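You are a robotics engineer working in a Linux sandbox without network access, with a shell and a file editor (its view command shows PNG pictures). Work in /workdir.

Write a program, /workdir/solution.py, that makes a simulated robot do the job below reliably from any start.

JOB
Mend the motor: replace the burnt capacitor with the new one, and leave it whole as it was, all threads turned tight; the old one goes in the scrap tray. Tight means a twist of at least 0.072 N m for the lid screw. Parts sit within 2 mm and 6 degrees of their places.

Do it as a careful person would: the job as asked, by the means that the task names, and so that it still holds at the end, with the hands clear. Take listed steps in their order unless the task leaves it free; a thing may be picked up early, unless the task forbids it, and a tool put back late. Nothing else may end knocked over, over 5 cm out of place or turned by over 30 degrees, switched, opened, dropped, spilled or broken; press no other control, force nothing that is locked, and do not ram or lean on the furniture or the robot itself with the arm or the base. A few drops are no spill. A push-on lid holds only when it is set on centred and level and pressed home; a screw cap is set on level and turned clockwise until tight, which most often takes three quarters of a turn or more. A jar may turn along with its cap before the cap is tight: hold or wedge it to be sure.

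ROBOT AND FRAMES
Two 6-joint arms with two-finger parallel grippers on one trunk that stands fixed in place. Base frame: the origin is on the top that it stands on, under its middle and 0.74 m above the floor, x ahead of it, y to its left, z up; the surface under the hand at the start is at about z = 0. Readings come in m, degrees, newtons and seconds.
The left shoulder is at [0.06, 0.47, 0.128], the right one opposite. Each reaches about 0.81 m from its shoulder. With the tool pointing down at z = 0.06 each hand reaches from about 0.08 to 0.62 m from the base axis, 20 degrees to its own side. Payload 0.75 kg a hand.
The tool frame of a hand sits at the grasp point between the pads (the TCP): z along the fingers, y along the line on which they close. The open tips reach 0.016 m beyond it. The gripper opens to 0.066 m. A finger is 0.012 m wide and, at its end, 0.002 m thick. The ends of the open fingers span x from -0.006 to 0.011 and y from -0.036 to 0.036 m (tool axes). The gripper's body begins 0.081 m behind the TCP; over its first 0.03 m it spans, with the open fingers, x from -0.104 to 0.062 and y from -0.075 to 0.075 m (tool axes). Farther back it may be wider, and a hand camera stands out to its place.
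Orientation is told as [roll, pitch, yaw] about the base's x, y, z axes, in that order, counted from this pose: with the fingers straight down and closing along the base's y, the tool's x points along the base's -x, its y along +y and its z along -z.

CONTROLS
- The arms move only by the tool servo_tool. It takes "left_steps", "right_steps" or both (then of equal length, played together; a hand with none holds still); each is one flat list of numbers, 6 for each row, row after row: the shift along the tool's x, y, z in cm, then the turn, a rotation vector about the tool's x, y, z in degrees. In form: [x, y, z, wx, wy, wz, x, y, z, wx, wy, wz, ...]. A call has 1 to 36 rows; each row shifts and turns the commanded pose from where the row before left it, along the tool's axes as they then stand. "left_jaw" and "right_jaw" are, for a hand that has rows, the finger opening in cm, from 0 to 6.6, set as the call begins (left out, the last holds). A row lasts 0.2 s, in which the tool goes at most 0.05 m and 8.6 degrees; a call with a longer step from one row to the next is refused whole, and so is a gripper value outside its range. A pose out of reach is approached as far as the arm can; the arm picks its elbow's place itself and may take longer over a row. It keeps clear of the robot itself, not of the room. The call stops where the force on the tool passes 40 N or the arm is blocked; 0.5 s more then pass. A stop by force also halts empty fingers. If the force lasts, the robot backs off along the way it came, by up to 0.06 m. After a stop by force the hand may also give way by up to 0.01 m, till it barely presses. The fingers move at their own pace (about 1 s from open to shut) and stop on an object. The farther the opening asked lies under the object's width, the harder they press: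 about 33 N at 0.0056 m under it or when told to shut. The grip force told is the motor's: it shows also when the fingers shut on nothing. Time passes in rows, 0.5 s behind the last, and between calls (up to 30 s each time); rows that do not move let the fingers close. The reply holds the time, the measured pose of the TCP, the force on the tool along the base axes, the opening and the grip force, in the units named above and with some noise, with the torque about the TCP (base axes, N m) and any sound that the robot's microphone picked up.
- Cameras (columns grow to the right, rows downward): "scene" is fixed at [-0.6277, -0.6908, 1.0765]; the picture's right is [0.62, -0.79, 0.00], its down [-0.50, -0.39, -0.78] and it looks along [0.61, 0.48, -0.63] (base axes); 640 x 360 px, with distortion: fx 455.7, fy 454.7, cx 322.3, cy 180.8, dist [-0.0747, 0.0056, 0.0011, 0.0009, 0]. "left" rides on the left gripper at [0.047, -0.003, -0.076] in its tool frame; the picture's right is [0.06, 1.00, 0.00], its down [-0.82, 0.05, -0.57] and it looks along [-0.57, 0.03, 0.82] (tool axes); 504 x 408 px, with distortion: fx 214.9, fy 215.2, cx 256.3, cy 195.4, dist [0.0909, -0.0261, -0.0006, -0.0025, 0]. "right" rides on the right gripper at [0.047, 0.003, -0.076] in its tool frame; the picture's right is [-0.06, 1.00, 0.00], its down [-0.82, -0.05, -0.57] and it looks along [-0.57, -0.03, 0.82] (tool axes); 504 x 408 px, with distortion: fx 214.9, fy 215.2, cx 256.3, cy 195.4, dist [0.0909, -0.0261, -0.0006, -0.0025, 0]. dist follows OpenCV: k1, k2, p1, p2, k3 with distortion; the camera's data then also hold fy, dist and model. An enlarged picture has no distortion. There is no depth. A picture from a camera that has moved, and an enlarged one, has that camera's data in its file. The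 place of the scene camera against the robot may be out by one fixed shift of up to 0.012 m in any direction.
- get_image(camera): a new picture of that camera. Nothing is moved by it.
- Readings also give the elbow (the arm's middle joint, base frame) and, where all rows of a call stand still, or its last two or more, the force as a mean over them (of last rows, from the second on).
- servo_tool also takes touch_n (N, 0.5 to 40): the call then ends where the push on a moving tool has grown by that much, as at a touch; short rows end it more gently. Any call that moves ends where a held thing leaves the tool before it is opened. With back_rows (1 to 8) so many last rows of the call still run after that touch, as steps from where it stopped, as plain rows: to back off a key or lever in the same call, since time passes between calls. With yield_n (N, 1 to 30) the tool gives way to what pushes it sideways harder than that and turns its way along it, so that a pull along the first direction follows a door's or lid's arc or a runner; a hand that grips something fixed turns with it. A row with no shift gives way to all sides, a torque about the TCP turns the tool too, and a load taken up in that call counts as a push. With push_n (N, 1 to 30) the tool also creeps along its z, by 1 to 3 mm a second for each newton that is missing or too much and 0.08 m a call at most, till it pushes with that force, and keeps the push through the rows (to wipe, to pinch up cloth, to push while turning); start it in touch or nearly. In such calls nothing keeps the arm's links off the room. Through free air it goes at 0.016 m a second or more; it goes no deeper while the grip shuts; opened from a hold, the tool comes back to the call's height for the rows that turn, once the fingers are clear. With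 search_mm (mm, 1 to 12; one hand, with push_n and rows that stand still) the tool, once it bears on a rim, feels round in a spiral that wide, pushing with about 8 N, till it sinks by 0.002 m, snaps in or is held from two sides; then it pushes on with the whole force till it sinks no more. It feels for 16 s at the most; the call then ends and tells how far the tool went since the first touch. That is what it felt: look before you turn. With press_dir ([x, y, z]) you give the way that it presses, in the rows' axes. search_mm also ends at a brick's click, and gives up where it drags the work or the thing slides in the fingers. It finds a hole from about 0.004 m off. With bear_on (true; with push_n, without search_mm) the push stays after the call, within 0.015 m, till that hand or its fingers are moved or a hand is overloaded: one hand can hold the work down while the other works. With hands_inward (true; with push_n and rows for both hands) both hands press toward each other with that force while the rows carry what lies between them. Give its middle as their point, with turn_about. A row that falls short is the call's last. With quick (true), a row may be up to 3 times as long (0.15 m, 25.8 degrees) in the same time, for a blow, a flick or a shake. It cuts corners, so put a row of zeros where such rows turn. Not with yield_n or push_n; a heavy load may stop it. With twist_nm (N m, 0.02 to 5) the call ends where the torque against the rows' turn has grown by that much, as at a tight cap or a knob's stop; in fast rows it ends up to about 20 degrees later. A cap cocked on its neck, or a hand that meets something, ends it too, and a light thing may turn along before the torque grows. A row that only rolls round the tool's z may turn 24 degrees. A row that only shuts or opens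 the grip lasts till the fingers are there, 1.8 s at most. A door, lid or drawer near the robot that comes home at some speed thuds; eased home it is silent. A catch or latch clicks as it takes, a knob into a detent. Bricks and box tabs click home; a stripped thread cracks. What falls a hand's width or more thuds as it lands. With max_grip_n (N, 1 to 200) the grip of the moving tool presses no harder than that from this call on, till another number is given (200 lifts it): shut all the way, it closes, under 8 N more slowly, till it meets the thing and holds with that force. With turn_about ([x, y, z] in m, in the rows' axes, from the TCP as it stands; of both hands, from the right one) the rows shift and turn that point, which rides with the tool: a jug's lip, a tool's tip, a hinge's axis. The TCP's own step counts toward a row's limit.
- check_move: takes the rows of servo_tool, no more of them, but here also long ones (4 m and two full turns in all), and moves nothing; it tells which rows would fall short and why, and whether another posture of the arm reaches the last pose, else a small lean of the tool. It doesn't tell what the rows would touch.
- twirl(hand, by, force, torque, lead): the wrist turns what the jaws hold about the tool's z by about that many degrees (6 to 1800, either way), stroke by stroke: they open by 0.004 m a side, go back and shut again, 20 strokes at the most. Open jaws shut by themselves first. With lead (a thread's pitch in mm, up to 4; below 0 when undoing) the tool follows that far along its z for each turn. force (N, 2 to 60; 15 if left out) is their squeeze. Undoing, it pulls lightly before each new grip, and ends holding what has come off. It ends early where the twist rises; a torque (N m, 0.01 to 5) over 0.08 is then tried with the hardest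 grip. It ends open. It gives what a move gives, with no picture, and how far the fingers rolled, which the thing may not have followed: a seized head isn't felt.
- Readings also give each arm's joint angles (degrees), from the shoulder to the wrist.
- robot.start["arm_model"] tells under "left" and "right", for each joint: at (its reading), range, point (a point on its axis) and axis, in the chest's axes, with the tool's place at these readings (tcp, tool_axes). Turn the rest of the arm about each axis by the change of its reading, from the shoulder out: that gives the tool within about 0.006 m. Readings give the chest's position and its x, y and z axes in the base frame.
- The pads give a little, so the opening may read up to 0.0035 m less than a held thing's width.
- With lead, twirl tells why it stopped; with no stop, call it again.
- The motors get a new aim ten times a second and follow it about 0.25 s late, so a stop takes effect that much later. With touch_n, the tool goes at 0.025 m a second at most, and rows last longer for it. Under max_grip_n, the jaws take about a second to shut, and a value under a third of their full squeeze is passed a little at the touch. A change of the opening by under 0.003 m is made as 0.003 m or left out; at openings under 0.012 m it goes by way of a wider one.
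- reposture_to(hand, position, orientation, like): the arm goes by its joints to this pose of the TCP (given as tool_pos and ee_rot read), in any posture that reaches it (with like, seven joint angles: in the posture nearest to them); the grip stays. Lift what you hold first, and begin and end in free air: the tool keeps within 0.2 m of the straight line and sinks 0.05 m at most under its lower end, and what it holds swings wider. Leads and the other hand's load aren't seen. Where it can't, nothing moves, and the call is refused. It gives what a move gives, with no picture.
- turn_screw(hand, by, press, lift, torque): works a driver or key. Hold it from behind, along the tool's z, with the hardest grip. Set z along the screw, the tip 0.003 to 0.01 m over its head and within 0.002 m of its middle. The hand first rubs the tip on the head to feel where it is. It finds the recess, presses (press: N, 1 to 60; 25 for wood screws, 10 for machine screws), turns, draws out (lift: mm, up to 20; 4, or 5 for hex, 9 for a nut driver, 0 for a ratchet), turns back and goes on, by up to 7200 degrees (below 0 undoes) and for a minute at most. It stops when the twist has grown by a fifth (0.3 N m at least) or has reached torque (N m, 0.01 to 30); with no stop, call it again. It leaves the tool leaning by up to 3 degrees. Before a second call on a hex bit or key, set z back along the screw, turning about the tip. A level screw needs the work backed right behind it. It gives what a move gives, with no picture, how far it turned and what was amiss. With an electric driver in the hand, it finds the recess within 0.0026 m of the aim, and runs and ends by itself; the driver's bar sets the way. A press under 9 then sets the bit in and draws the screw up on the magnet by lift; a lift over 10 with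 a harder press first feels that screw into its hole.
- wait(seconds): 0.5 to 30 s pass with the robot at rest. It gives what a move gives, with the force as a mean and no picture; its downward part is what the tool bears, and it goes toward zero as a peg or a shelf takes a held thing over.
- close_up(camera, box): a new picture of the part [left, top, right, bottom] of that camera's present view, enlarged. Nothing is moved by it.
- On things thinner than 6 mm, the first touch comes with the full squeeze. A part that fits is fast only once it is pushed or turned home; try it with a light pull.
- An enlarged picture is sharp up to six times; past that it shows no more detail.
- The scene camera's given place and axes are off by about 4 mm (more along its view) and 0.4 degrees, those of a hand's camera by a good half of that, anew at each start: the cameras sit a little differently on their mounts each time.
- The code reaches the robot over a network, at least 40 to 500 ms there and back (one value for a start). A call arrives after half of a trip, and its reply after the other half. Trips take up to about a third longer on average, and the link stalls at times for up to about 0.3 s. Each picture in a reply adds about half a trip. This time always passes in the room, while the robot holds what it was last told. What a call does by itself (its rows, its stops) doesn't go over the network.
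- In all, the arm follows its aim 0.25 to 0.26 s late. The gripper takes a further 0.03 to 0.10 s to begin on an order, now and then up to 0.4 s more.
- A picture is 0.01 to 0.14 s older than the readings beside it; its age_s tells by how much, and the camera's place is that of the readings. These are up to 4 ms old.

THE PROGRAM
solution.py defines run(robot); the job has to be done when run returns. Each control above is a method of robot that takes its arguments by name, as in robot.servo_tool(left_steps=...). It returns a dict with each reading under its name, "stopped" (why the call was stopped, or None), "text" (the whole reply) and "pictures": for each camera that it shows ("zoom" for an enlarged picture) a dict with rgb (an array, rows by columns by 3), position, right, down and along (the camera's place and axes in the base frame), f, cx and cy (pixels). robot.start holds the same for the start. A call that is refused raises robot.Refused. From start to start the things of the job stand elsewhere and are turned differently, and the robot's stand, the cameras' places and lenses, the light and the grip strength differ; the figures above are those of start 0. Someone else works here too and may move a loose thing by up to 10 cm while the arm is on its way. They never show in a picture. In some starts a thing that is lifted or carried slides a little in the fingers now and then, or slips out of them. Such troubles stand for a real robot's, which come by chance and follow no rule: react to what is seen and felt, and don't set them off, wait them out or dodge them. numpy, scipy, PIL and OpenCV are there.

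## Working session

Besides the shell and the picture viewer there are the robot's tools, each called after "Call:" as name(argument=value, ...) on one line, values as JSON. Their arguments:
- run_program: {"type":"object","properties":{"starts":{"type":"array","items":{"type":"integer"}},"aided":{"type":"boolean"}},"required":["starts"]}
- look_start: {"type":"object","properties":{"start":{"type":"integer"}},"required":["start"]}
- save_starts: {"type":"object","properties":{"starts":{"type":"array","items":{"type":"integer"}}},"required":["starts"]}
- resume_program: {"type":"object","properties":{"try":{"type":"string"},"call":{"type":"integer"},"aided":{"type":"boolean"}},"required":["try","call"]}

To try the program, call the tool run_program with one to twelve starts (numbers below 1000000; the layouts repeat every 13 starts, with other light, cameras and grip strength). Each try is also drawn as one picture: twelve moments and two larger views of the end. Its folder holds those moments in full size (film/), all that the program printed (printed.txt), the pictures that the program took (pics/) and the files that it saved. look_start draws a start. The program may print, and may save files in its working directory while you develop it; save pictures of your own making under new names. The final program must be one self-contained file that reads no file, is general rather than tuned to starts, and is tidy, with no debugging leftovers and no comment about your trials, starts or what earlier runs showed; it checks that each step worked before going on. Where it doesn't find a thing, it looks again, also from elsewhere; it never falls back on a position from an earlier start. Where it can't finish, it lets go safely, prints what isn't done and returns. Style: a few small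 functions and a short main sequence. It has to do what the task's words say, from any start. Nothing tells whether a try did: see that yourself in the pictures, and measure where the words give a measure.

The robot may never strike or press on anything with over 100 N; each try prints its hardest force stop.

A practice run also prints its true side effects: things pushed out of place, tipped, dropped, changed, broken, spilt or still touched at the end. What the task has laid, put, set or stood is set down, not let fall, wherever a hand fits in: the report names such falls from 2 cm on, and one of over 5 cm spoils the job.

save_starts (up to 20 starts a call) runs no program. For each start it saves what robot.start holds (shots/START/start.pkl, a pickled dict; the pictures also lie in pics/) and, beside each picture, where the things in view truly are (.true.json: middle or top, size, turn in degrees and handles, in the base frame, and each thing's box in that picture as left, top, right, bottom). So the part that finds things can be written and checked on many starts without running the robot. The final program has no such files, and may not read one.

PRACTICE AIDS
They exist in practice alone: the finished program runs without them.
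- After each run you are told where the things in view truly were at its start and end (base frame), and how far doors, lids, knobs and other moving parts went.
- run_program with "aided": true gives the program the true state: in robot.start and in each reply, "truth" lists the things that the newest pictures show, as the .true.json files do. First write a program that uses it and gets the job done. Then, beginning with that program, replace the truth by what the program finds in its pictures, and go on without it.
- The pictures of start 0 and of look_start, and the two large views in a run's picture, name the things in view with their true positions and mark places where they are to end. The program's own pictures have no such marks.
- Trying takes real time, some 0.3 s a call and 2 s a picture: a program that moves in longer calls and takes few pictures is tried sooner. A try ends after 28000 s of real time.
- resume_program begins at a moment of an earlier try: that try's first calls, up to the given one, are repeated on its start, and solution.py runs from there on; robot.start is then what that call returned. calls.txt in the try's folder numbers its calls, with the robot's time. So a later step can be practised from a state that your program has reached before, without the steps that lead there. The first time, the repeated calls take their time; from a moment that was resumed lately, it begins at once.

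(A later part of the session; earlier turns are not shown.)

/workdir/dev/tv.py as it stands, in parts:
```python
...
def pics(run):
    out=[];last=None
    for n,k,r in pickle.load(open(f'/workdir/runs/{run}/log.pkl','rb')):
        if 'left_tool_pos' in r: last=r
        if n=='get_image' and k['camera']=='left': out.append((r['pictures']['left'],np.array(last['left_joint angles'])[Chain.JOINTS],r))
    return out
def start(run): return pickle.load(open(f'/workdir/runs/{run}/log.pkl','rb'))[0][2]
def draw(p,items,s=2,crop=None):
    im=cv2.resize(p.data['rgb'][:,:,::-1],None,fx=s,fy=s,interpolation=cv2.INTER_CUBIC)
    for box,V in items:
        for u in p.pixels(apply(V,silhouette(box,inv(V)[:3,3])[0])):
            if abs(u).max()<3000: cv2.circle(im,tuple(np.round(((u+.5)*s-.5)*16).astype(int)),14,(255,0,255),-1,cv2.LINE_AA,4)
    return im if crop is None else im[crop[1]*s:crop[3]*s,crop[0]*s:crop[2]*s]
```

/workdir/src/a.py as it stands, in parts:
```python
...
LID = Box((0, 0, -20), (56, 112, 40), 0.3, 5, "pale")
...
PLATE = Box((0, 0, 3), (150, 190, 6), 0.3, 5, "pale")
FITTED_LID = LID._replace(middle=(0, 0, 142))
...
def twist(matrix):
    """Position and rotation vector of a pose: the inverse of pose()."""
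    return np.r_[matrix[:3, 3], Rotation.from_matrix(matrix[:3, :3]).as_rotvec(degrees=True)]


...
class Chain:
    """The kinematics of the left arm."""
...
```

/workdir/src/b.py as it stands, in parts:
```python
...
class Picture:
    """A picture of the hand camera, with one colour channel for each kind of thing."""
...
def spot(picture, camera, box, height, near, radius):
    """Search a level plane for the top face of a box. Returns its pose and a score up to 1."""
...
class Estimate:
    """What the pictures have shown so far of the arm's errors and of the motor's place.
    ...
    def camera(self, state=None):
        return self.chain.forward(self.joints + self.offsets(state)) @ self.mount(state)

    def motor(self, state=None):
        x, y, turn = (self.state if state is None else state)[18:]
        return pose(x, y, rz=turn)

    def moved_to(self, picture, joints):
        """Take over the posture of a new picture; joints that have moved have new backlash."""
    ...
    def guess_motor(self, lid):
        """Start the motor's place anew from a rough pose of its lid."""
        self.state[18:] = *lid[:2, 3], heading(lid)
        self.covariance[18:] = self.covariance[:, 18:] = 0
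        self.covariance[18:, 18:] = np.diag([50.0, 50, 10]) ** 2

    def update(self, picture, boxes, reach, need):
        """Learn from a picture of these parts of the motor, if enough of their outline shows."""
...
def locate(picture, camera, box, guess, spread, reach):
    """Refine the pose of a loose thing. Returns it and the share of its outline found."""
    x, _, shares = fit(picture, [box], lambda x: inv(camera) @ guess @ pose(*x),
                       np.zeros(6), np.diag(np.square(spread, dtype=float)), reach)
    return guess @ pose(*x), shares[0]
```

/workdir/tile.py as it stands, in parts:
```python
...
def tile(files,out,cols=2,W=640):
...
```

```bash
cd /workdir; cat dev/lib1.py; echo -----------; cat dev/s3.py; echo -----------; cat dev/e.py; echo ----------; cat dev/tv.py; echo ---------; cat t.py; ls runs | tail -50
```

```text
LOG=[]
PLAY=np.array([0.08,0.9,0.36,0.15,0.22,0.08])
class Arm:
    def __init__(s,robot,h,start=None):
        s.r=robot; s.h=h; s.last=robot.start; s.K=Kin(start or robot.start,h); s.off=np.zeros(6); s.side=np.zeros(6); s.play=PLAY.copy(); s.C=None
    @property
    def q(s): return ik(s.K,toolT(s.last,s.h),q6(s.last,s.h))
    @property
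    def T(s): return s.K.fk(s.q+s.off)
    @property
    def F(s): return np.array(s.last[s.h+'_force'])
    @property
    def w(s): return s.last[s.h+'_gripper_width']
    def call(s,name,**k):
        r=getattr(s.r,name)(**k); LOG.append((name,k,r))
        if s.h+'_tool_pos' in r: s.last=r
        return r
    def show(s,tag=''):
        l=s.last;h=s.h;T=s.T
        print(tag,'#%d'%len(LOG),'t',l['t'],(T[:3,3]*1000).round(1),Rot.from_matrix(T[:3,:3]@R0).as_euler('xyz',degrees=True).round(1),'F',l[h+'_force'],'Tz',l[h+'_ft_torque'][2],'w',l[h+'_gripper_width'],l[h+'_grasp_force'],s.note())
    def note(s): return ' | '.join(x for x in s.last['text'].split('\n') if not x.startswith(('left_','right_','chest','t:','left joints','right joints')))
    def rows(s,rows,jaw=None,**k):
        k[s.h+'_steps']=[float(x) for x in np.ravel(rows)]
        if jaw is not None: k[s.h+'_jaw']=jaw*100
        return s.call('servo_tool',**k)
    def move(s,T,v=0.03,wv=6,still=0,dead=0.02,**k):
        q=s.q; T0=s.K.fk(q+s.off); d=T[:3,3]-T0[:3,3]; w=rv(T[:3,:3]@T0[:3,:3].T)
        n=int(np.clip(np.ceil(max(np.linalg.norm(d)/v,np.linalg.norm(w)/wv)),1,36-still))
        C=s.K.fk(q+s.side*s.play); rows=[]
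        for i in range(1,n+1):
            qn=ik(s.K,nudge(T0,np.r_[d,w]*i/n),q+s.off)-s.off
            s.side=np.where(abs(qn-q)>dead/n,np.sign(qn-q),s.side); q=qn
            Cn=s.K.fk(q+s.side*s.play); D=np.linalg.inv(C)@Cn; C=Cn
            rows.append(np.r_[D[:3,3]*100,rv(D[:3,:3])])
        return s.rows(rows+[np.zeros(6)]*still,**k)
    def err(s,T):
        N=s.T; return np.linalg.norm(T[:3,3]-N[:3,3]),np.linalg.norm(rv(T[:3,:3]@N[:3,:3].T))
    def place(s,T,tol=0.0003,n=8,**k):
        for i in range(n):
            s.move(T,dead=0.04,**k); e=s.err(T)
            if e[0]<tol and e[1]<0.5: break
        return i+1,e
    def jaw(s,w,**k): return s.rows(np.zeros(6),jaw=w,**k)
    def pic(s): return s.call('get_image',camera=s.h)['pictures'][s.h]
    def zoom(s,box,cam=None): return s.call('close_up',camera=cam or s.h,box=[int(b) for b in box])['pictures']['zoom']
def down(x,y,z,yaw=-90,roll=0,pitch=0): return TT(rpy(roll,pitch,yaw),[x,y,z])
def thing(r,name): return [t for t in r['truth'] if t['name']==name]
def dump(): pickle.dump(LOG,open('log.pkl','wb'))
def roll(a,dz=0,pre=0):
    n=int(np.ceil(abs(a)/23.9)); return [np.zeros(6)]*pre+[np.array([0,0,dz*100/n,0,0,a/n])]*n
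def tr(L,*names):
    r=L.call('get_image',camera=L.h)
    print('  truth',[(t['name'],t['centre'],t['yaw'],t['tilt'],t['foot_top_z']) for t in r.get('truth',[]) if t['name'] in names])
    return r['pictures'][L.h]
def joint_step(L,dq,n=1,still=0,**k):
    dq=np.array(dq,float); q=L.q; c=q+L.side*L.play
    side=np.where(dq!=0,np.sign(dq),L.side); cn=q+dq+side*L.play; L.side=side; rows=[]
    for i in range(n):
        D=np.linalg.inv(L.K.fk(c+(cn-c)*i/n))@L.K.fk(c+(cn-c)*(i+1)/n); rows.append(np.r_[D[:3,3]*100,rv(D[:3,:3])])
    return L.rows(rows+[np.zeros(6)]*still,**k)
def relax(L,keep=(1,)):
    q=L.q; side=L.side*0.3; side[list(keep)]=L.side[list(keep)]
    D=np.linalg.inv(L.K.fk(q+L.side*L.play))@L.K.fk(q+side*L.play); L.side=side
    L.rows([np.r_[D[:3,3]*100,rv(D[:3,:3])]])
def brief(L,tag=''):
    T=L.T; th=L.last.get('truth',[])
    print(tag,(T[:3,3]*1000).round(1),L.last['left_force'],[(tuple(int(round(1000*c)) for c in t['centre']),int(t['yaw']),t['tilt']) for t in th if 'lid' in t['name']],L.note()[:60])
-----------
START={'arm_model': {'left': {'at': [27.04, -9.78, 0.01, 84.28, 0.06, 105.9, 27.04], 'range': [[-175.0, 175.0], [-104.0, 70.0], [0.0, 0.0], [2.0, 178.0], [-175.0, 175.0], [-105.0, 126.0], [-175.0, 175.0]], 'point': [[0.06, 0.47, -0.048], [0.06, 0.47, 0.0], [0.06, 0.47, 0.0], [0.0669, 0.4665, 0.3058], [0.2385, 0.3789, 0.3592], [0.3244, 0.3351, 0.386], [0.3237, 0.3353, 0.2812]], 'axis': [[0.0, 0.0, -1.0], [0.4545, 0.8907, 0.0], [0.0, 0.0, 0.0], [0.4545, 0.8907, 0.0], [-0.8583, 0.438, -0.2672], [0.4548, 0.8906, -0.0009], [0.0067, -0.0024, 1.0]], 'slides': [False, False, False, False, False, False, False], 'tcp': [0.3231, 0.3356, 0.1862], 'tool_axes': [[-1.0, -0.0006, 0.0059], [-0.0006, 1.0, 0.0024], [-0.0059, 0.0024, -1.0]]}, 'right': {'at': [0.02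, -19.26, 0.0, 90.76, -0.01, 108.85, -0.18], 'range': [[-175.0, 175.0], [-104.0, 70.0], [0.0, 0.0], [2.0, 178.0], [-175.0, 175.0], [-105.0, 126.0], [-175.0, 175.0]], 'point': [[0.06, -0.47, -0.048], [0.06, -0.47, 0.0], [0.06, -0.47, 0.0], [0.0173, -0.47, 0.3029], [0.207, -0.4699, 0.3663], [0.3018, -0.4699, 0.398], [0.3011, -0.4699, 0.2933]], 'axis': [[0.0, 0.0, 1.0], [-0.0004, 1.0, 0.0], [0.0, 0.0, 0.0], [-0.0004, 1.0, 0.0], [0.9484, 0.0004, 0.3172], [-0.0003, 1.0, -0.0002], [-0.0063, -0.0002, -1.0]], 'slides': [False, False, False, False, False, False, False], 'tcp': [0.3006, -0.4699, 0.1983], 'tool_axes': [[-1.0, -0.0026, 0.0055], [-0.0026, 1.0, -0.0002], [-0.0055, -0.0002, -1.0]]}}, 'chest position': [0.0001, -0.0001, 0.128]}
OFF=[0.4438,1.196,-0.6294,-2.6765,1.6139,-2.1925]
-----------
def run(robot):
  try:
    L=Arm(robot,'left'); LOG.append(('start',{},robot.start)); y0=thing(robot.start,'terminal box lid')[0]['centre'][1]
    def at(*p,**k): L.move(down(*p,**k),wv=8.4,v=0.04); L.call('wait',seconds=0.5); L.pic()
    at(0.16,0.13,0.32)
    at(0.14,y0+0.05,0.25)
    at(0.14,y0,0.24)
    for a in (90,-180,-80,170):
        L.rows(roll(a)+[np.zeros(6)]); L.pic()
    at(0.14,y0+0.046,0.205)
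    at(0.14,y0-0.046,0.205)
    for dz in (0,0.026):
      for a in (130,-170):
        r=L.call('check_move',left_steps=[float(x) for x in np.ravel([[0,0,dz*100,0,0,0]]+roll(a))]); print(y0,dz,a,r['text'][:160].replace('\n',' | '))
    at(0.2,y0-0.06,0.25)
    at(0.156,y0-0.15,0.2,pitch=-12)
    at(0.156,y0-0.183,0.1,pitch=-12)
    at(0.156,y0-0.15,0.22,pitch=-12)
    at(0.18,0.3,0.3)
  finally: dump()
----------
import pickle,sys,time
exec(open('/workdir/src/a.py').read()+open('/workdir/src/b.py').read())
sys.path.insert(0,'/workdir'); from tile import tile
np.set_printoptions(precision=2,suppress=True,linewidth=170)
def pics(run):
    out=[];last=None
    for n,k,r in pickle.load(open(f'/workdir/runs/{run}/log.pkl','rb')):
        if 'left_tool_pos' in r: last=r
        if n=='get_image' and k['camera']=='left': out.append((r['pictures']['left'],np.array(last['left_joint angles'])[Chain.JOINTS],r))
    return out
def start(run): return pickle.load(open(f'/workdir/runs/{run}/log.pkl','rb'))[0][2]
def draw(p,items,s=2,crop=None):
    im=cv2.resize(p.data['rgb'][:,:,::-1],None,fx=s,fy=s,interpolation=cv2.INTER_CUBIC)
    for box,V in items:
        for u in p.pixels(apply(V,silhouette(box,inv(V)[:3,3])[0])):
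            if abs(u).max()<3000: cv2.circle(im,tuple(np.round(((u+.5)*s-.5)*16).astype(int)),14,(255,0,255),-1,cv2.LINE_AA,4)
    return im if crop is None else im[crop[1]*s:crop[3]*s,crop[0]*s:crop[2]*s]
---------
exec(open('dev/tv.py').read())
ims=[]
for s in range(100,112):
    run=f'033_start{s}'; S=start(run); P=pics(run); E=Estimate(Chain(S),S); t0=time.time(); sh=[]
    for i,(d,q,r) in enumerate(P[:9]):
        p=Picture(d); E.moved_to(p,q)
        if i==0:
            lid,sc=spot(p,E.camera(),LID,162,(160,100),200); E.guess_motor(lid)
            lid,s0=locate(p,E.camera(),LID,lid,(10,10,10,3,3,4),6); E.guess_motor(lid)
        E.update(p,[FITTED_LID,PLATE],12 if i<6 else 5,0.3); sh.append('%d/%d'%tuple(E.shares*100))
        if s==102 and i in(0,3,4,5,7,8): V=inv(E.camera())@E.motor(); ims.append(draw(p,[(FITTED_LID,V),(PLATE,V)],crop=(130,0,390,260)))
    o=[]
    for d,q,r in P[10:12]:
        p=Picture(d); E.moved_to(p,q); c,sc2=spot(p,E.camera(),CAPACITOR,50,apply(E.motor(),np.array([0,-180,0])),100)
        c,s2=locate(p,E.camera(),CAPACITOR,c,(5,5,3,.7,.7,5),5); o.append((twist(inv(E.motor())@c)[[0,1,2,5]].round(1),round(sc2,2),round(s2,2)))
    print(s,'%.2f %.2f'%(sc,s0),*sh,'t%.1f'%(time.time()-t0)); print('    ',E.state[:6],E.state[12:15],E.state[18:],*[str(a[0])+' %.2f %.2f'%a[1:] for a in o])
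print(np.sqrt(np.diag(E.covariance))); tile(ims,'v/a.png',3,520)
002_start1
003_start2
003_start3
004_start3
005_start3
006_start3
007_start3
008_start3
008_start8
009_start3
010_start3
013_start3
014_start3
015_start3
016_start3
017_start3
018_start3
019_start3
020_start3
021_start3
022_start3
023_start3
024_start3
025_start3
026_start3
027_start3
028_start3
029_start3
030_start3
031_start3
032_start3
033_start100
033_start101
033_start102
033_start103
033_start104
033_start105
033_start106
033_start107
033_start108
033_start109
033_start110
033_start111
```

View /workdir/v/a.png

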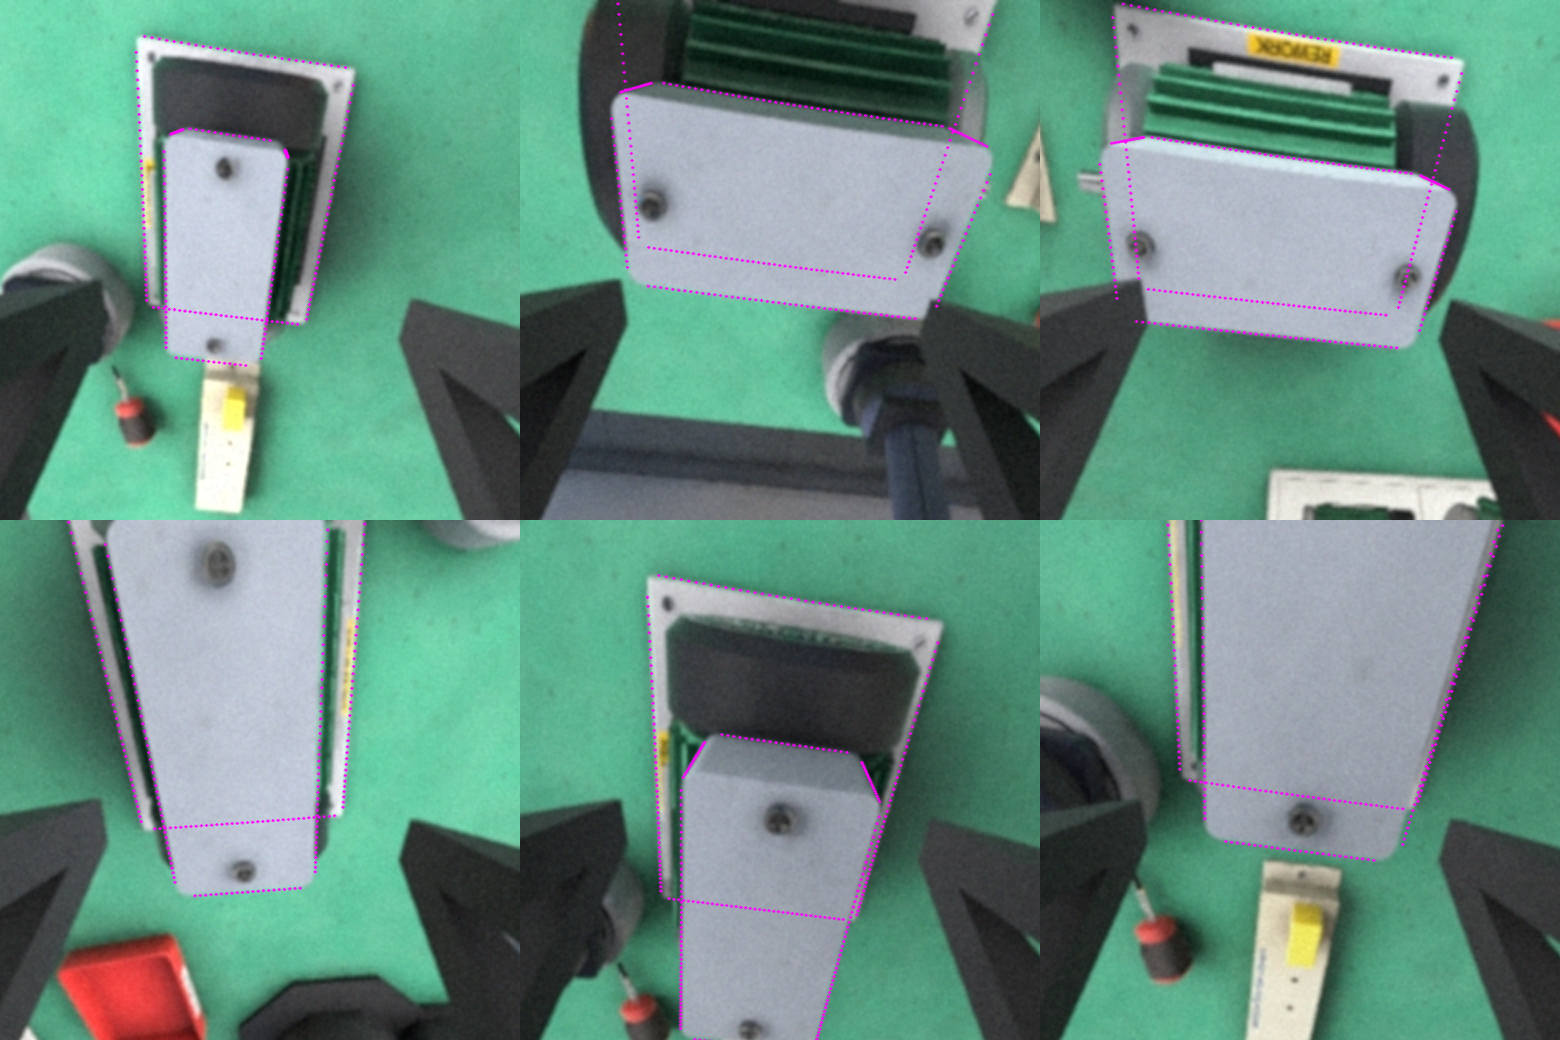

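```bash
cd /workdir; python3 t.py; cat tile.py; ls runs/033_start105 runs/033_start105/pics
```

```text
100 0.62 0.92 88/81 91/79 91/54 88/4 96/34 91/50 93/54 91/78 56/37 t0.9
     [-0.   -0.04  0.01  1.4   0.4   0.69] [-0.56  0.91  2.38] [135.64  99.04  -0.18] [  16.2 -182.9   49.9   -0.8] 0.40 0.87 [  15.4 -183.3   49.4   -0.7] 0.58 0.91
101 0.48 0.87 89/77 90/78 84/52 89/3 97/30 88/56 85/50 88/72 56/36 t0.8
     [-0.03 -0.51 -0.05  2.91 -0.47  1.69] [ 1.93 -0.34 -0.53] [135.21  46.05  -0.39] [  16.4 -183.    49.6   -0.5] 0.21 0.91 [  16.7 -183.6   48.7    0.3] 0.48 0.79
102 0.56 0.92 90/81 90/79 88/54 87/4 95/34 83/49 88/54 87/78 50/39 t1.0
     [-0.    0.58 -0.39  2.07  0.48  3.02] [-0.86  1.27  4.61] [134.14  94.16  -0.38] [  15.4 -181.7   49.7   -1.1] 0.27 0.93 [  15.1 -182.4   46.1   -0.6] 0.54 0.91
103 0.64 0.93 92/81 92/79 99/52 91/6 97/35 92/58 100/52 92/78 57/39 t0.8
     [ 0.    0.07 -0.06  1.02  0.09 -4.05] [-0.93 -0.42  0.65] [141.15  99.84   0.18] [  14.9 -184.1   49.9   -1.5] 0.33 0.89 [  13.3 -184.8   49.7   -0.3] 0.58 0.96
104 0.51 0.91 91/80 89/78 78/55 92/20 98/26 89/52 90/54 91/78 55/39 t0.8
     [-0.03 -0.05  0.12 -0.11  0.23  2.28] [2.34 0.18 0.4 ] [139.34  50.61   0.11] [  17.  -183.1   50.2   -0.4] 0.23 0.89 [  16.5 -183.7   48.8   -0.6] 0.60 0.93
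105 0.60 0.89 70/53 41/38 43/31 64/11 56/26 58/28 51/35 39/39 22/15 t0.8
     [ 0.15  0.39 -0.21  2.68  1.78  2.03] [ 1.52  4.7  -2.98] [142.7  119.87   1.4 ] [   8.8 -177.4   49.    -1.4] 0.78 0.83 [   7.6 -186.8   45.5   -1. ] 0.86 0.84
106 0.74 0.95 93/81 88/80 78/53 91/3 96/33 89/54 95/53 87/78 59/38 t0.8
     [ 0.04 -0.23  0.49  1.8  -0.6  -1.41] [ 1.65 -0.48  1.33] [136.88  98.1    0.08] [  14.8 -183.2   50.1   -0.8] 0.14 0.72 [  14.2 -183.8   49.4    0.4] 0.50 0.87
107 0.34 0.92 89/81 87/80 94/57 81/34 97/4 97/47 93/58 91/63 62/42 t0.8
     [ 0.09  0.3   0.52 -2.98  1.48 -1.82] [ 1.75 -3.17 -0.56] [141.83 105.57   1.03] [  20.  -157.5   50.3  -22.3] 0.10 0.35 [  13.5 -184.8   49.3    0.9] 0.33 0.86
108 0.24 0.81 89/80 92/78 80/51 88/34 97/0 74/48 76/50 84/65 45/37 t0.8
     [ 0.07  0.43  0.99 -6.81 -0.72  0.89] [3.03 0.23 6.17] [153.27  58.86   1.69] [  18.  -183.1   50.    -1.7] 0.57 0.98 [  17.2 -182.2   50.    -1.3] 0.76 0.90
109 0.70 0.91 92/81 93/79 84/51 90/34 93/29 75/60 81/51 82/78 50/34 t0.8
     [ 0.02  0.26 -0.13 -1.64 -1.74 -2.76] [-0.06 -0.81  1.78] [151.76 101.7    0.76] [  16.  -182.8   50.7   -2.1] 0.50 0.96 [  15.6 -183.1   49.6   -0.6] 0.78 0.90
110 0.64 0.92 92/81 93/79 100/50 90/33 98/35 93/66 83/49 87/79 34/37 t0.8
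     [-0.02  0.14 -0.46 -0.6  -1.42 -2.25] [-1.65 -1.85 -0.18] [147.02  99.36   0.98] [  14.5 -182.5   49.9   -1.5] 0.59 0.89 [  15.  -182.7   48.7    0.2] 0.71 0.99
111 0.57 0.92 92/81 91/79 96/52 90/24 96/19 100/54 84/51 81/78 32/36 t0.9
     [ 0.01  0.72 -0.46 -0.35 -0.37  0.19] [0.69 1.09 3.44] [145.01  99.48   0.13] [  15.  -182.7   49.8   -1.2] 0.58 1.00 [  14.2 -182.8   48.6   -0.4] 0.68 1.00
[0.69 0.45 0.56 0.1  0.34 0.65 0.15 0.1  0.1  0.15 0.12 0.2  0.31 1.06 1.48 0.09 0.15 0.21 4.52 2.57 0.94]
import sys,cv2,numpy as np
def tile(files,out,cols=2,W=640):
    ims=[]
    for f in files:
        im=cv2.imread(f) if isinstance(f,str) else f
        s=W/im.shape[1]; im=cv2.resize(im,None,fx=s,fy=s,interpolation=cv2.INTER_AREA if s<1 else cv2.INTER_CUBIC)[:,:W]
        if isinstance(f,str): cv2.putText(im,f.split('/')[-1],(5,18),0,0.55,(0,255,255),1)
        ims.append(im)
    rows=[]
    for i in range(0,len(ims),cols):
        r=ims[i:i+cols]; H=max(x.shape[0] for x in r)
        r=[np.pad(x,((0,H-x.shape[0]),(0,W-x.shape[1]),(0,0))) for x in r]+[np.zeros((H,W,3),np.uint8)]*(cols-len(r))
        rows.append(np.hstack(r))
    cv2.imwrite(out,np.vstack(rows))
if __name__=='__main__':
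    tile(sys.argv[3:],'v/a.png',int(sys.argv[1]),int(sys.argv[2]))
runs/033_start105:
calls.txt
film
film.png
log.pkl
pics
printed.txt
solution.py

runs/033_start105/pics:
000_left.json
000_left.png
000_right.json
000_right.png
000_scene.json
000_scene.png
003_left.json
003_left.png
007_left.json
007_left.png
010_left.json
010_left.png
013_left.json
013_left.png
015_left.json
015_left.png
017_left.json
017_left.png
020_left.json
020_left.png
023_left.json
023_left.png
026_left.json
026_left.png
034_left.json
034_left.png
037_left.json
037_left.png
041_left.json
041_left.png
```

```bash
cd /workdir; cat > t.py <<'E'
exec(open('dev/tv.py').read())
ims=[]
for s in (105,108,107):
    run=f'033_start{s}'; S=start(run); P=pics(run); E=Estimate(Chain(S),S)
    d,q,r=P[0]; p=Picture(d); E.moved_to(p,q)
    lid,sc=spot(p,E.camera(),LID,162,(160,100),200); E.guess_motor(lid); print(twist(lid))
    lid,s0=locate(p,E.camera(),LID,lid,(10,10,10,3,3,4),6); E.guess_motor(lid); print(twist(lid))
    V=inv(E.camera())@E.motor(); ims.append(draw(p,[(FITTED_LID,V),(PLATE,V)],crop=(130,0,390,260)))
    E.update(p,[FITTED_LID,PLATE],12,0.3); print(E.shares,E.state)
    V=inv(E.camera())@E.motor(); ims.append(draw(p,[(FITTED_LID,V),(PLATE,V)],crop=(130,0,390,260)))
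tile(ims,'v/a.png',2,520)
E
python3 t.py
```

```text
[158. 116. 162.   0.   0.   0.]
[157.71 114.95 161.14   4.47  -1.85   0.12]
[0.71 0.53] [ -0.02   0.1    0.18   1.87   2.45  -0.05  -0.     0.     0.     0.01   0.01  -0.     0.01   0.21  -0.66   0.03  -0.03  -0.02 142.67 130.46  -0.44]
[104.  54. 162.   0.   0.   0.]
[108.66  53.93 180.37  -1.85   2.86  -1.26]
[0.89 0.8 ] [  0.07   1.17   0.86  -6.9   -1.44   0.2    0.     0.01   0.01  -0.04  -0.01   0.    -0.18  -0.48   1.71   0.01   0.1    0.07 151.3   58.04   0.89]
[128.  82. 162.   0.   0.   0.]
[129.21  85.98 170.98  -1.85   2.08   1.75]
[0.89 0.81] [  0.03   0.68   0.58  -2.98   1.12   0.06   0.     0.01   0.01  -0.02   0.     0.    -0.04  -0.1    0.46   0.03   0.04   0.03 144.06  99.5    3.15]
```

View /workdir/v/a.png

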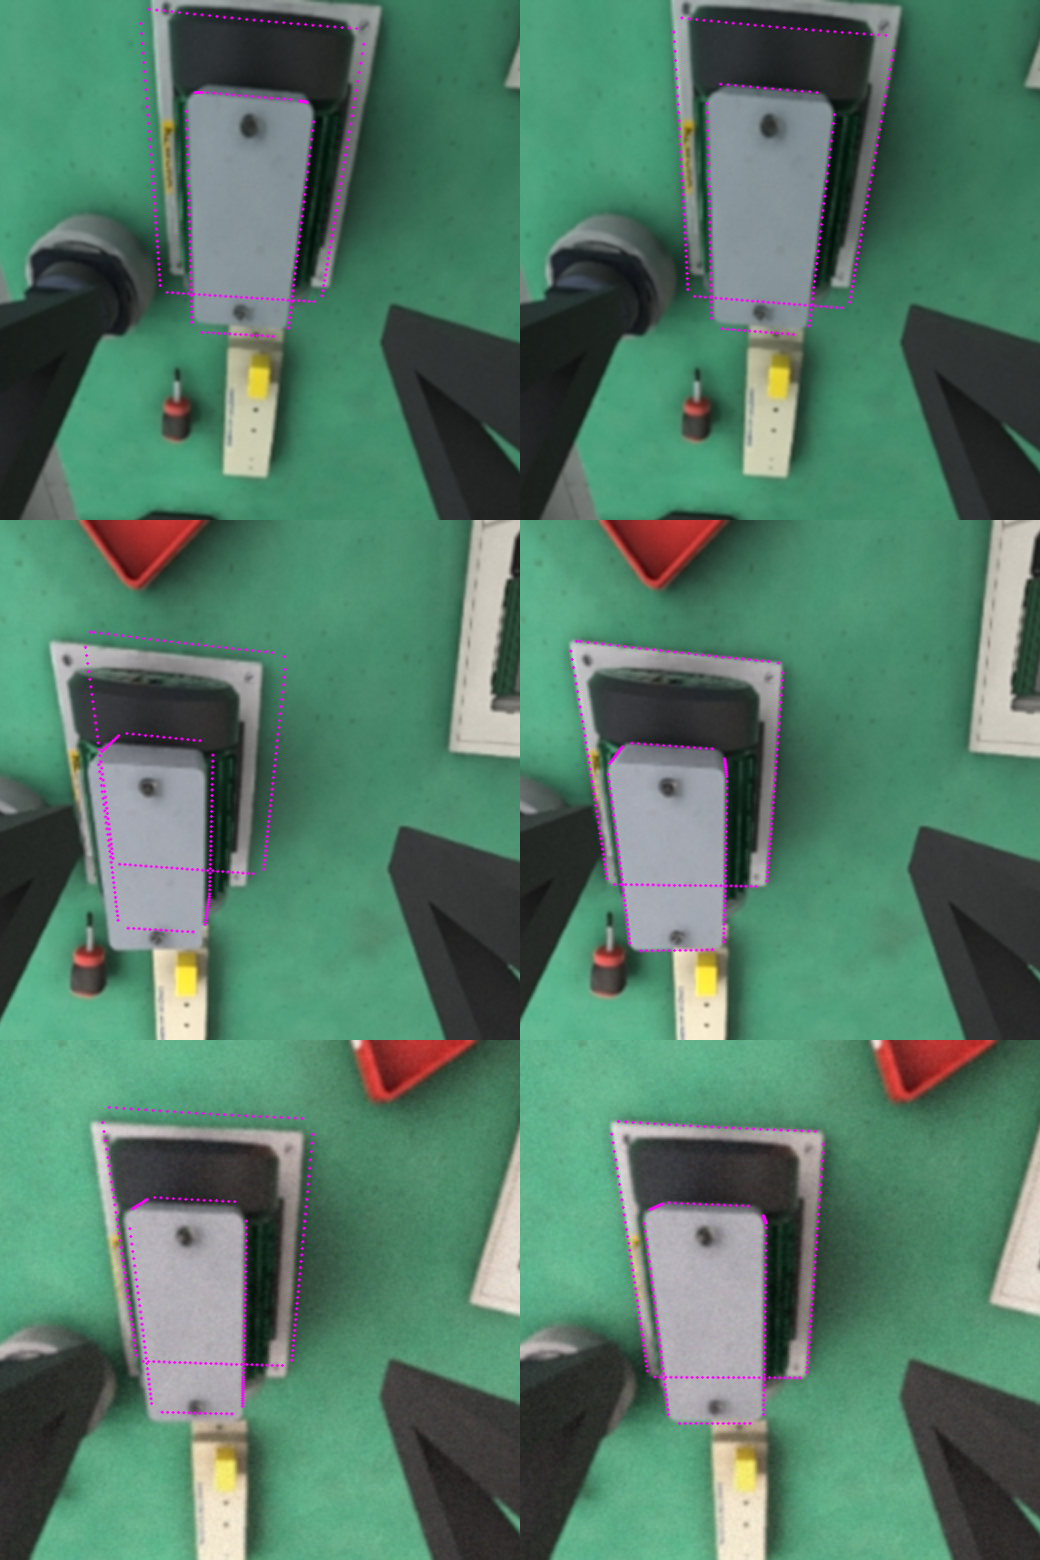

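```bash
cd /workdir; for r in 009 010 013 022 031 032; do echo "=== $r"; awk '/^def run/{f=1} f' runs/${r}_start3/solution.py | cut -c1-220; done
```

```text
=== 009
def run(robot):
  try:
    L=Arm(robot,'left',START); L.off=np.array(OFF); y0=0.1
    L.call('wait',seconds=0.5)
    L.move(down(0.14,y0+0.046,0.205,140))
    L.move(down(0.14,y0-0.046,0.205,140),v=0.01)
    for z in (0.19,0.1795):
        print(L.place(down(0.14,y0-0.046,z,140),tol=0.0006,n=4,v=0.003)); L.show(z)
    for k in range(6):
        L.rows(roll(-300,0,4),jaw=0); L.show('turn')
        if k==5: break
        L.rows(roll(300,-0.0003,3),jaw=0.017)
    L.jaw(0.02); L.move(down(0.14,y0-0.046,0.205,80),jaw=0.066); 
    L.rows(roll(170))
    L.move(down(0.14,y0,0.2),v=0.01); tr(L,'lid screw')
    L.place(down(0.14,y0,0.185),tol=0.0006,n=4,v=0.003); L.show()
    L.place(down(0.14,y0,0.152),tol=0.001,n=2,v=0.005); L.show()
    L.jaw(0.0); L.show('grip'); tr(L,'lid screw','terminal box lid')
    L.move(down(0.14,y0,0.162),v=0.002); L.show('lift'); tr(L,'lid screw','terminal box lid')
    L.move(down(0.14,y0,0.21),v=0.005); L.show('lift'); tr(L,'lid screw','terminal box lid','burnt capacitor')
    L.move(down(0.28,y0-0.09,0.21),v=0.015); L.move(down(0.28,y0-0.09,0.045),v=0.015); L.show()
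    L.move(down(0.28,y0-0.09,0.02),v=0.003,touch_n=6); L.show('down'); tr(L,'lid screw','terminal box lid')
    L.jaw(0.066); L.show(); L.move(down(0.28,y0-0.09,0.1),v=0.01); tr(L,'lid screw','terminal box lid');  L.move(down(0.28,y0-0.09,0.22))
    for p,o in (([0.14,0.03,0.22],-90),([0.14,0.02,0.18],-90),([0.17,0.0,0.19],-180),([0.13,0.0,0.19],0),([0.14,0.0,0.19],90),([0.14,0.01,0.19],-90)):
        if o==0: L.rows(roll(-90))
        if o==-90: L.rows(roll(0.1 if p[2]!=0.19 else 90))
        L.move(down(p[0],y0+p[1],p[2],o),still=2,wv=8); L.pic(); L.zoom([146,60,366,240]); L.show()
  finally: dump()
=== 010
def run(robot):
  try:
    L=Arm(robot,'left',START); L.off=np.array(OFF); y0=0.1
    L.call('wait',seconds=0.5)
    tr(L,'burnt capacitor'); print(thing(LOG[-1][2],'burnt capacitor'))
    L.place(down(0.139,y0+0.0115,0.18),tol=0.0006,n=3,v=0.003,jaw=0.034); L.show()
    L.place(down(0.139,y0+0.0115,0.152),tol=0.001,n=2,v=0.005); L.show()
    L.jaw(0.0); L.show('grip'); tr(L,'burnt capacitor')
    for i in range(12):
        L.rows([[0,0,-0.1,0,0,0]]*3); L.show('pull')
        if L.T[2,3]>0.168: break
    tr(L,'burnt capacitor')
    L.move(down(0.14,y0+0.03,0.2),v=0.005); tr(L,'burnt capacitor'); L.zoom([176,60,336,220])
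    L.move(down(0.2,-0.02,0.22)); L.show()
    R=Arm(robot,'right',START); R.last=L.last
    R.move(down(0.35,-0.3,0.25,60,0,-30));R.move(down(0.27,-0.11,0.17,120,0,-55),still=2); R.show()
    p=R.pic(); u=project(p,camT(p),[0.2,-0.02,0.2])[0]; print(u); R.zoom([u[0]-50,u[1]-45,u[0]+50,u[1]+45])
    R.move(down(0.35,-0.3,0.25,60,0,-30)); L.last=R.last
    L.move(down(0.26,0.27,0.22)); tr(L,'scrap tray')
    L.move(down(0.26,0.27,0.06,-60),v=0.015); L.show(); tr(L,'burnt capacitor')
    L.move(down(0.26,0.27,0.02,-60),v=0.002,touch_n=8); L.show('down'); tr(L,'burnt capacitor')
    L.jaw(0.034); tr(L,'burnt capacitor'); L.move(down(0.26,0.27,0.1,-60),v=0.01); tr(L,'burnt capacitor'); L.zoom([176,60,336,220])
    L.move(down(0.24,0.25,0.22))
    for p,o in (([0.14,0.03,0.22],-90),([0.14,0.014,0.17],-90),([0.14,0.014,0.17],-180),([0.14,0.014,0.17],-90),([0.14,0.014,0.17],0),([0.14,0.014,0.17],-90)):
        L.move(down(p[0],y0+p[1],p[2],o),still=2,wv=8,jaw=0.066); L.pic(); L.zoom([176,60,336,200]); L.show()
  finally: dump()
=== 013
def run(robot):
  try:
    L=Arm(robot,'left',START); L.off=np.array(OFF); y0=0.1
    L.call('wait',seconds=0.5)
    L.move(down(0.156,y0-0.1,0.21),jaw=0.034)
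    L.move(down(0.156,y0-0.186,0.12),still=2); tr(L,'new capacitor'); L.zoom([176,60,336,220]); print(thing(LOG[-1][2],'new capacitor'))
    L.place(down(0.156,y0-0.1855,0.075),tol=0.0006,n=3,v=0.01); L.show(); tr(L,'new capacitor'); L.zoom([176,60,336,220])
    L.place(down(0.156,y0-0.1855,0.046),tol=0.001,n=2,v=0.005); L.show()
    L.jaw(0.0); L.show('grip'); tr(L,'new capacitor'); L.zoom([176,60,336,240])
    L.move(down(0.156,y0-0.1855,0.08),v=0.004); L.show('lift'); tr(L,'new capacitor'); L.zoom([176,60,336,240])
    L.move(down(0.156,y0-0.1855,0.2)); 
    L.move(down(0.14,y0-0.03,0.2),still=2); L.show(); tr(L,'new capacitor'); L.zoom([176,40,336,240])
    L.move(down(0.14,y0-0.02,0.17),still=2,v=0.01); L.show(); tr(L,'new capacitor'); L.zoom([176,40,336,240])
    L.place(down(0.14,y0+0.0115,0.166),v=0.005,n=3); L.show(); tr(L,'new capacitor'); L.zoom([176,40,336,240]); print(thing(LOG[-1][2],'new capacitor'))
  finally: dump()
=== 022
def run(robot):
  try:
    L=Arm(robot,'left',START); L.off=np.array(OFF); y0=0.1
    L.call('wait',seconds=0.5); L.pic()
    L.move(down(0.1405,y0+0.0195,0.19),v=0.004)
    T=down(0.1385,y0+0.0195,0.168); T[:3,:3]=vr(-2.2*L.K.fk(L.q,True)[1][1])@T[:3,:3]
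    print(L.place(T,v=0.003,n=10,tol=0.0005)); relax(L); L.show(); L.pic()
    for i in range(26):
        joint_step(L,[0,0.12,0,0,0,0]); brief(L)
        if L.F[2]>9: break
    L.show(); L.pic()
    L.jaw(0.066); brief(L)
  finally: dump()
=== 031
def run(robot):
  try:
    L=Arm(robot,'left',START); L.off=np.array(OFF); y0=0.1
    def sh(tag): print(tag,'Tz %.2f w %.4f j7 %.1f z %.1f'%(L.last['left_ft_torque'][2],L.w,L.q[5],L.T[2,3]*1000),L.F,thing(L.last,'lid screw')[0]['yaw'],L.note()[:250])
    L.rows(roll(-200,pre=3),jaw=0.017); sh('open')
    L.zoom([216,70,296,135])
    L.jaw(0); o=[]
    for i in range(24):
        L.rows([[0,0,0,0,0,5]]); o.append('%.1f/%d'%(L.w*1000,round(100*L.last['left_ft_torque'][2])))
    print(*o); sh('')
    L.rows(roll(-120,pre=3),jaw=0.017); sh('open')
    L.call('twirl',hand='left',by=180,force=60,torque=0.1,lead=0.8); sh('twirl')
  finally: dump()
=== 032
def run(robot):
  try:
    L=Arm(robot,'left',START); L.off=np.array(OFF); y0=0.1
    def sh(tag): print(tag,'Tz %.2f w %.4f j7 %.1f z %.1f'%(L.last['left_ft_torque'][2],L.w,L.q[5],L.T[2,3]*1000),L.F,thing(L.last,'lid screw')[0]['yaw'],L.note()[:20])
    L.move(down(0.25,0.2,0.28,10),jaw=0.018); L.move(down(0.1385,y0+0.046,0.21,10))
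    L.place(down(0.1385,y0+0.046,0.185,10),v=0.004,n=4,tol=0.0006); relax(L)
    for i in range(20):
        joint_step(L,[0,0.15,0,0,0,0])
        if L.T[2,3]<0.1788 or L.F[2]>4: break
    q=L.q; D=np.linalg.inv(L.K.fk(q))@L.K.fk(q+[0,-0.9,0,0,0,0]); L.rows([np.r_[D[:3,3]*100,rv(D[:3,:3])]]); L.pic(); L.show()
    L.jaw(0); sh('shut')
    for i in range(3): L.rows([[0,0,0,0,0,5]]); sh('on')
    L.jaw(0.014); L.jaw(0)
    for i in range(16): L.rows([[0,0,0,0,0,-3]]); sh('undo')
    for i in range(22): L.rows([[0,0,0,0,0,3]]); sh('do')
  finally: dump()
```

```bash
cd /workdir; cat > t.py <<'E'
exec(open('dev/tv.py').read())
for s in range(100,112):
    run=f'033_start{s}'; S=start(run); P=pics(run); E=Estimate(Chain(S),S); t0=time.time(); sh=[]
    for i,(d,q,r) in enumerate(P[:9]):
        p=Picture(d); E.moved_to(p,q)
        if i==0:
            lid,sc=spot(p,E.camera(),LID,162,(160,100),200); E.guess_motor(lid)
            E.update(p,[FITTED_LID],8,0.3); sh.append('%d'%tuple(E.shares*100)); continue
        E.update(p,[FITTED_LID,PLATE],12 if i<6 else 5,0.3); sh.append('%d/%d'%tuple(E.shares*100))
    print(s,'%.2f'%sc,*sh,E.state[:6],E.state[18:])
E
python3 t.py; python3 - <<'E'
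import json,glob
for n in range(13):
    fs=glob.glob(f'/workdir/shots/{n}/pics/*scene.true.json')+glob.glob(f'/workdir/shots/{n}/*scene.true.json')
    t=json.load(open(fs[0]))
    t=t if isinstance(t,list) else t.get('things',t)
    print(n,[(x['name'][:8],[round(1000*c) for c in x['centre']],round(x['yaw'])) for x in t if not any(k in x['name'] for k in('screw ','lid','capac'))])
E
```

```text
100 0.62 92 92/79 91/54 89/4 96/34 92/50 93/54 91/78 56/37 [ 0.02 -0.06  0.07  1.41  0.38  0.7 ] [135.39  99.21  -0.22]
101 0.48 86 92/78 85/52 89/3 97/30 88/56 87/50 88/72 56/36 [-0.   -0.45 -0.15  2.92 -0.44  1.7 ] [134.96  45.68  -0.4 ]
102 0.56 92 91/79 88/55 87/4 95/34 83/49 88/54 87/78 43/39 [ 0.    0.56 -0.34  2.09  0.5   3.05] [133.97  94.48  -0.37]
103 0.64 92 92/79 99/52 91/6 96/35 92/58 100/52 92/78 57/39 [ 0.02  0.07 -0.01  1.03  0.06 -4.02] [140.95  99.88   0.17]
104 0.51 91 90/78 78/55 91/20 98/26 89/51 90/53 91/78 55/39 [-0.02 -0.06  0.09 -0.09  0.25  2.26] [139.18  50.59   0.05]
105 0.60 88 91/79 76/48 91/1 94/36 94/77 73/48 90/78 52/19 [-0.06 -0.42 -0.41  4.09 -2.25  0.28] [141.14  93.79  -0.55]
106 0.74 93 88/80 80/53 91/3 96/33 89/54 96/53 87/78 59/37 [ 0.04 -0.18  0.43  1.84 -0.58 -1.41] [136.76  97.86   0.06]
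107 0.34 92 90/80 93/59 83/35 97/4 97/47 93/58 91/63 64/42 [ 0.12  0.26  0.62 -2.94  1.45 -1.79] [141.39 105.8    0.99]
108 0.24 75 92/78 80/51 88/34 98/0 74/48 77/50 84/65 45/37 [ 0.01  0.42  1.05 -6.74 -0.72  1.1 ] [153.47  59.08   1.94]
109 0.70 92 93/79 84/51 91/34 93/29 75/60 82/51 82/78 50/34 [ 0.04  0.22  0.02 -1.63 -1.81 -2.7 ] [151.49 102.04   0.76]
110 0.64 92 93/79 100/50 90/33 98/35 93/66 83/50 87/79 32/37 [ 0.02  0.16 -0.42 -0.59 -1.46 -2.26] [146.71  99.25   0.93]
111 0.57 92 91/79 96/53 90/21 96/18 100/54 84/51 81/78 32/36 [ 0.02  0.71 -0.37 -0.33 -0.41  0.21] [144.83  99.67   0.12]
0 [('leaflet', [390, 266, 133], -102), ('returned', [140, 42, 72], -90), ('scrap tr', [147, 255, 15], -58)]Traceback (most recent call last):
  File "<stdin>", line 6, in <module>
KeyError: 'centre'
```

```bash
cd /workdir; python3 - <<'E'
import json,glob
for n in range(13):
    fs=glob.glob(f'/workdir/shots/{n}/pics/*scene.true.json')+glob.glob(f'/workdir/shots/{n}/*scene.true.json')
    if not fs: print(n,'none'); continue
    t=json.load(open(fs[0]))
    t=t if isinstance(t,list) else t.get('things',t)
    if n==0: print([x for x in t if x['name']=='leaflet'],[x['name'] for x in t])
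    print(n,[(x['name'][:8],[round(1000*c) for c in x['centre']],round(x['yaw'])) for x in t if 'centre' in x and not any(k in x['name'] for k in('lid','capac'))])
E
sed -n 1,12p runs/013_start3/printed.txt | cut -c1-400
```

```text
[{'name': 'leaflet', 'centre': [0.39, 0.266, 0.133], 'size': [0.42, 0.193, 0.265], 'yaw': -102.0, 'tilt': 0, 'foot_top_z': [0.0, 0.265], 'box': [243, 85, 348, 207]}] ['terminal box lid', 'new capacitor', 'leaflet', 'returned motor', 'scrap tray']
0 [('leaflet', [390, 266, 133], -102), ('returned', [140, 42, 72], -90), ('scrap tr', [147, 255, 15], -58)]
1 [('leaflet', [405, 369, 133], -90), ('scrap tr', [200, 377, 15], -113), ('returned', [140, 92, 72], -90)]
2 [('leaflet', [378, 391, 133], -103), ('scrap tr', [90, 293, 15], -81)]
3 [('leaflet', [469, 287, 133], -89), ('scrap tr', [273, 290, 15], -59), ('returned', [140, 92, 72], -90)]
4 [('leaflet', [429, 317, 133], -76), ('scrap tr', [120, 258, 15], -49), ('returned', [140, 42, 72], -90)]
5 [('leaflet', [334, 425, 133], -88)]
6 [('leaflet', [417, 333, 133], -94), ('scrap tr', [194, 303, 15], -80)]
7 [('leaflet', [436, 286, 133], -82), ('scrap tr', [209, 351, 15], -100), ('returned', [140, 92, 72], -90)]
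8 [('leaflet', [364, 444, 133], -94), ('scrap tr', [176, 309, 15], -87), ('returned', [140, 92, 72], -90)]
9 [('leaflet', [461, 280, 133], -84), ('scrap tr', [261, 341, 15], -82), ('returned', [140, 92, 72], -90)]
10 [('leaflet', [355, 374, 133], -87), ('scrap tr', [141, 243, 15], -90), ('returned', [140, 42, 72], -90)]
11 [('scrap tr', [252, 365, 15], -83), ('leaflet', [471, 328, 133], -88), ('returned', [140, 92, 72], -90)]
12 [('leaflet', [363, 442, 133], -91), ('scrap tr', [69, 292, 15], -97), ('returned', [140, 92, 72], -90)]
  truth [('new capacitor', [0.156, -0.083, 0.034], -90.0, 0, [0.017, 0.05])]
[{'name': 'new capacitor', 'centre': [0.156, -0.083, 0.034], 'size': [0.038, 0.02, 0.033], 'yaw': -90.0, 'tilt': 0, 'foot_top_z': [0.017, 0.05]}]
 #8 t 359.3 [156.5 -85.1  74.4] [ -0.1   0.2 -89.8] F [1.0, -6.6, 0.3] Tz 0.02 w 0.0338 0.1 
  truth [('new capacitor', [0.156, -0.083, 0.034], -90.0, 0, [0.017, 0.05])]
 #12 t 362.0 [156.7 -85.8  48.1] [  0.5  -0.4 -90.1] F [-0.2, 0.2, 0.8] Tz 0.01 w 0.0338 0.0 
grip #13 t 363.1 [154.7 -85.9  51.1] [  0.4  -0.3 -90.3] F [-2.6, 5.1, -0.4] Tz 0.03 w 0.019 33.2 
  truth [('new capacitor', [0.157, -0.083, 0.035], -90.0, 1, [0.018, 0.052])]
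lift #16 t 365.4 [157.1 -86.1  80.5] [ -0.   -0.2 -89.6] F [-2.3, 9.9, -2.7] Tz 0.05 w 0.019 32.9 
  truth [('new capacitor', [0.159, -0.083, 0.064], -89.0, 1, [0.048, 0.081])]
 #20 t 368.9 [139.   71.5 207.4] [ -0.2  -1.2 -90.4] F [1.4, -6.2, 1.6] Tz 0.01 w 0.019 33.1 
  truth [('new capacitor', [0.14, 0.075, 0.19], -90.0, 1, [0.173, 0.207])]
 #23 t 370.9 [141.4  79.3 170.5] [  0.2  -0.5 -90. ] F [0.2, -1.9, 0.7] Tz -0.01 w 0.019 33.0 
```

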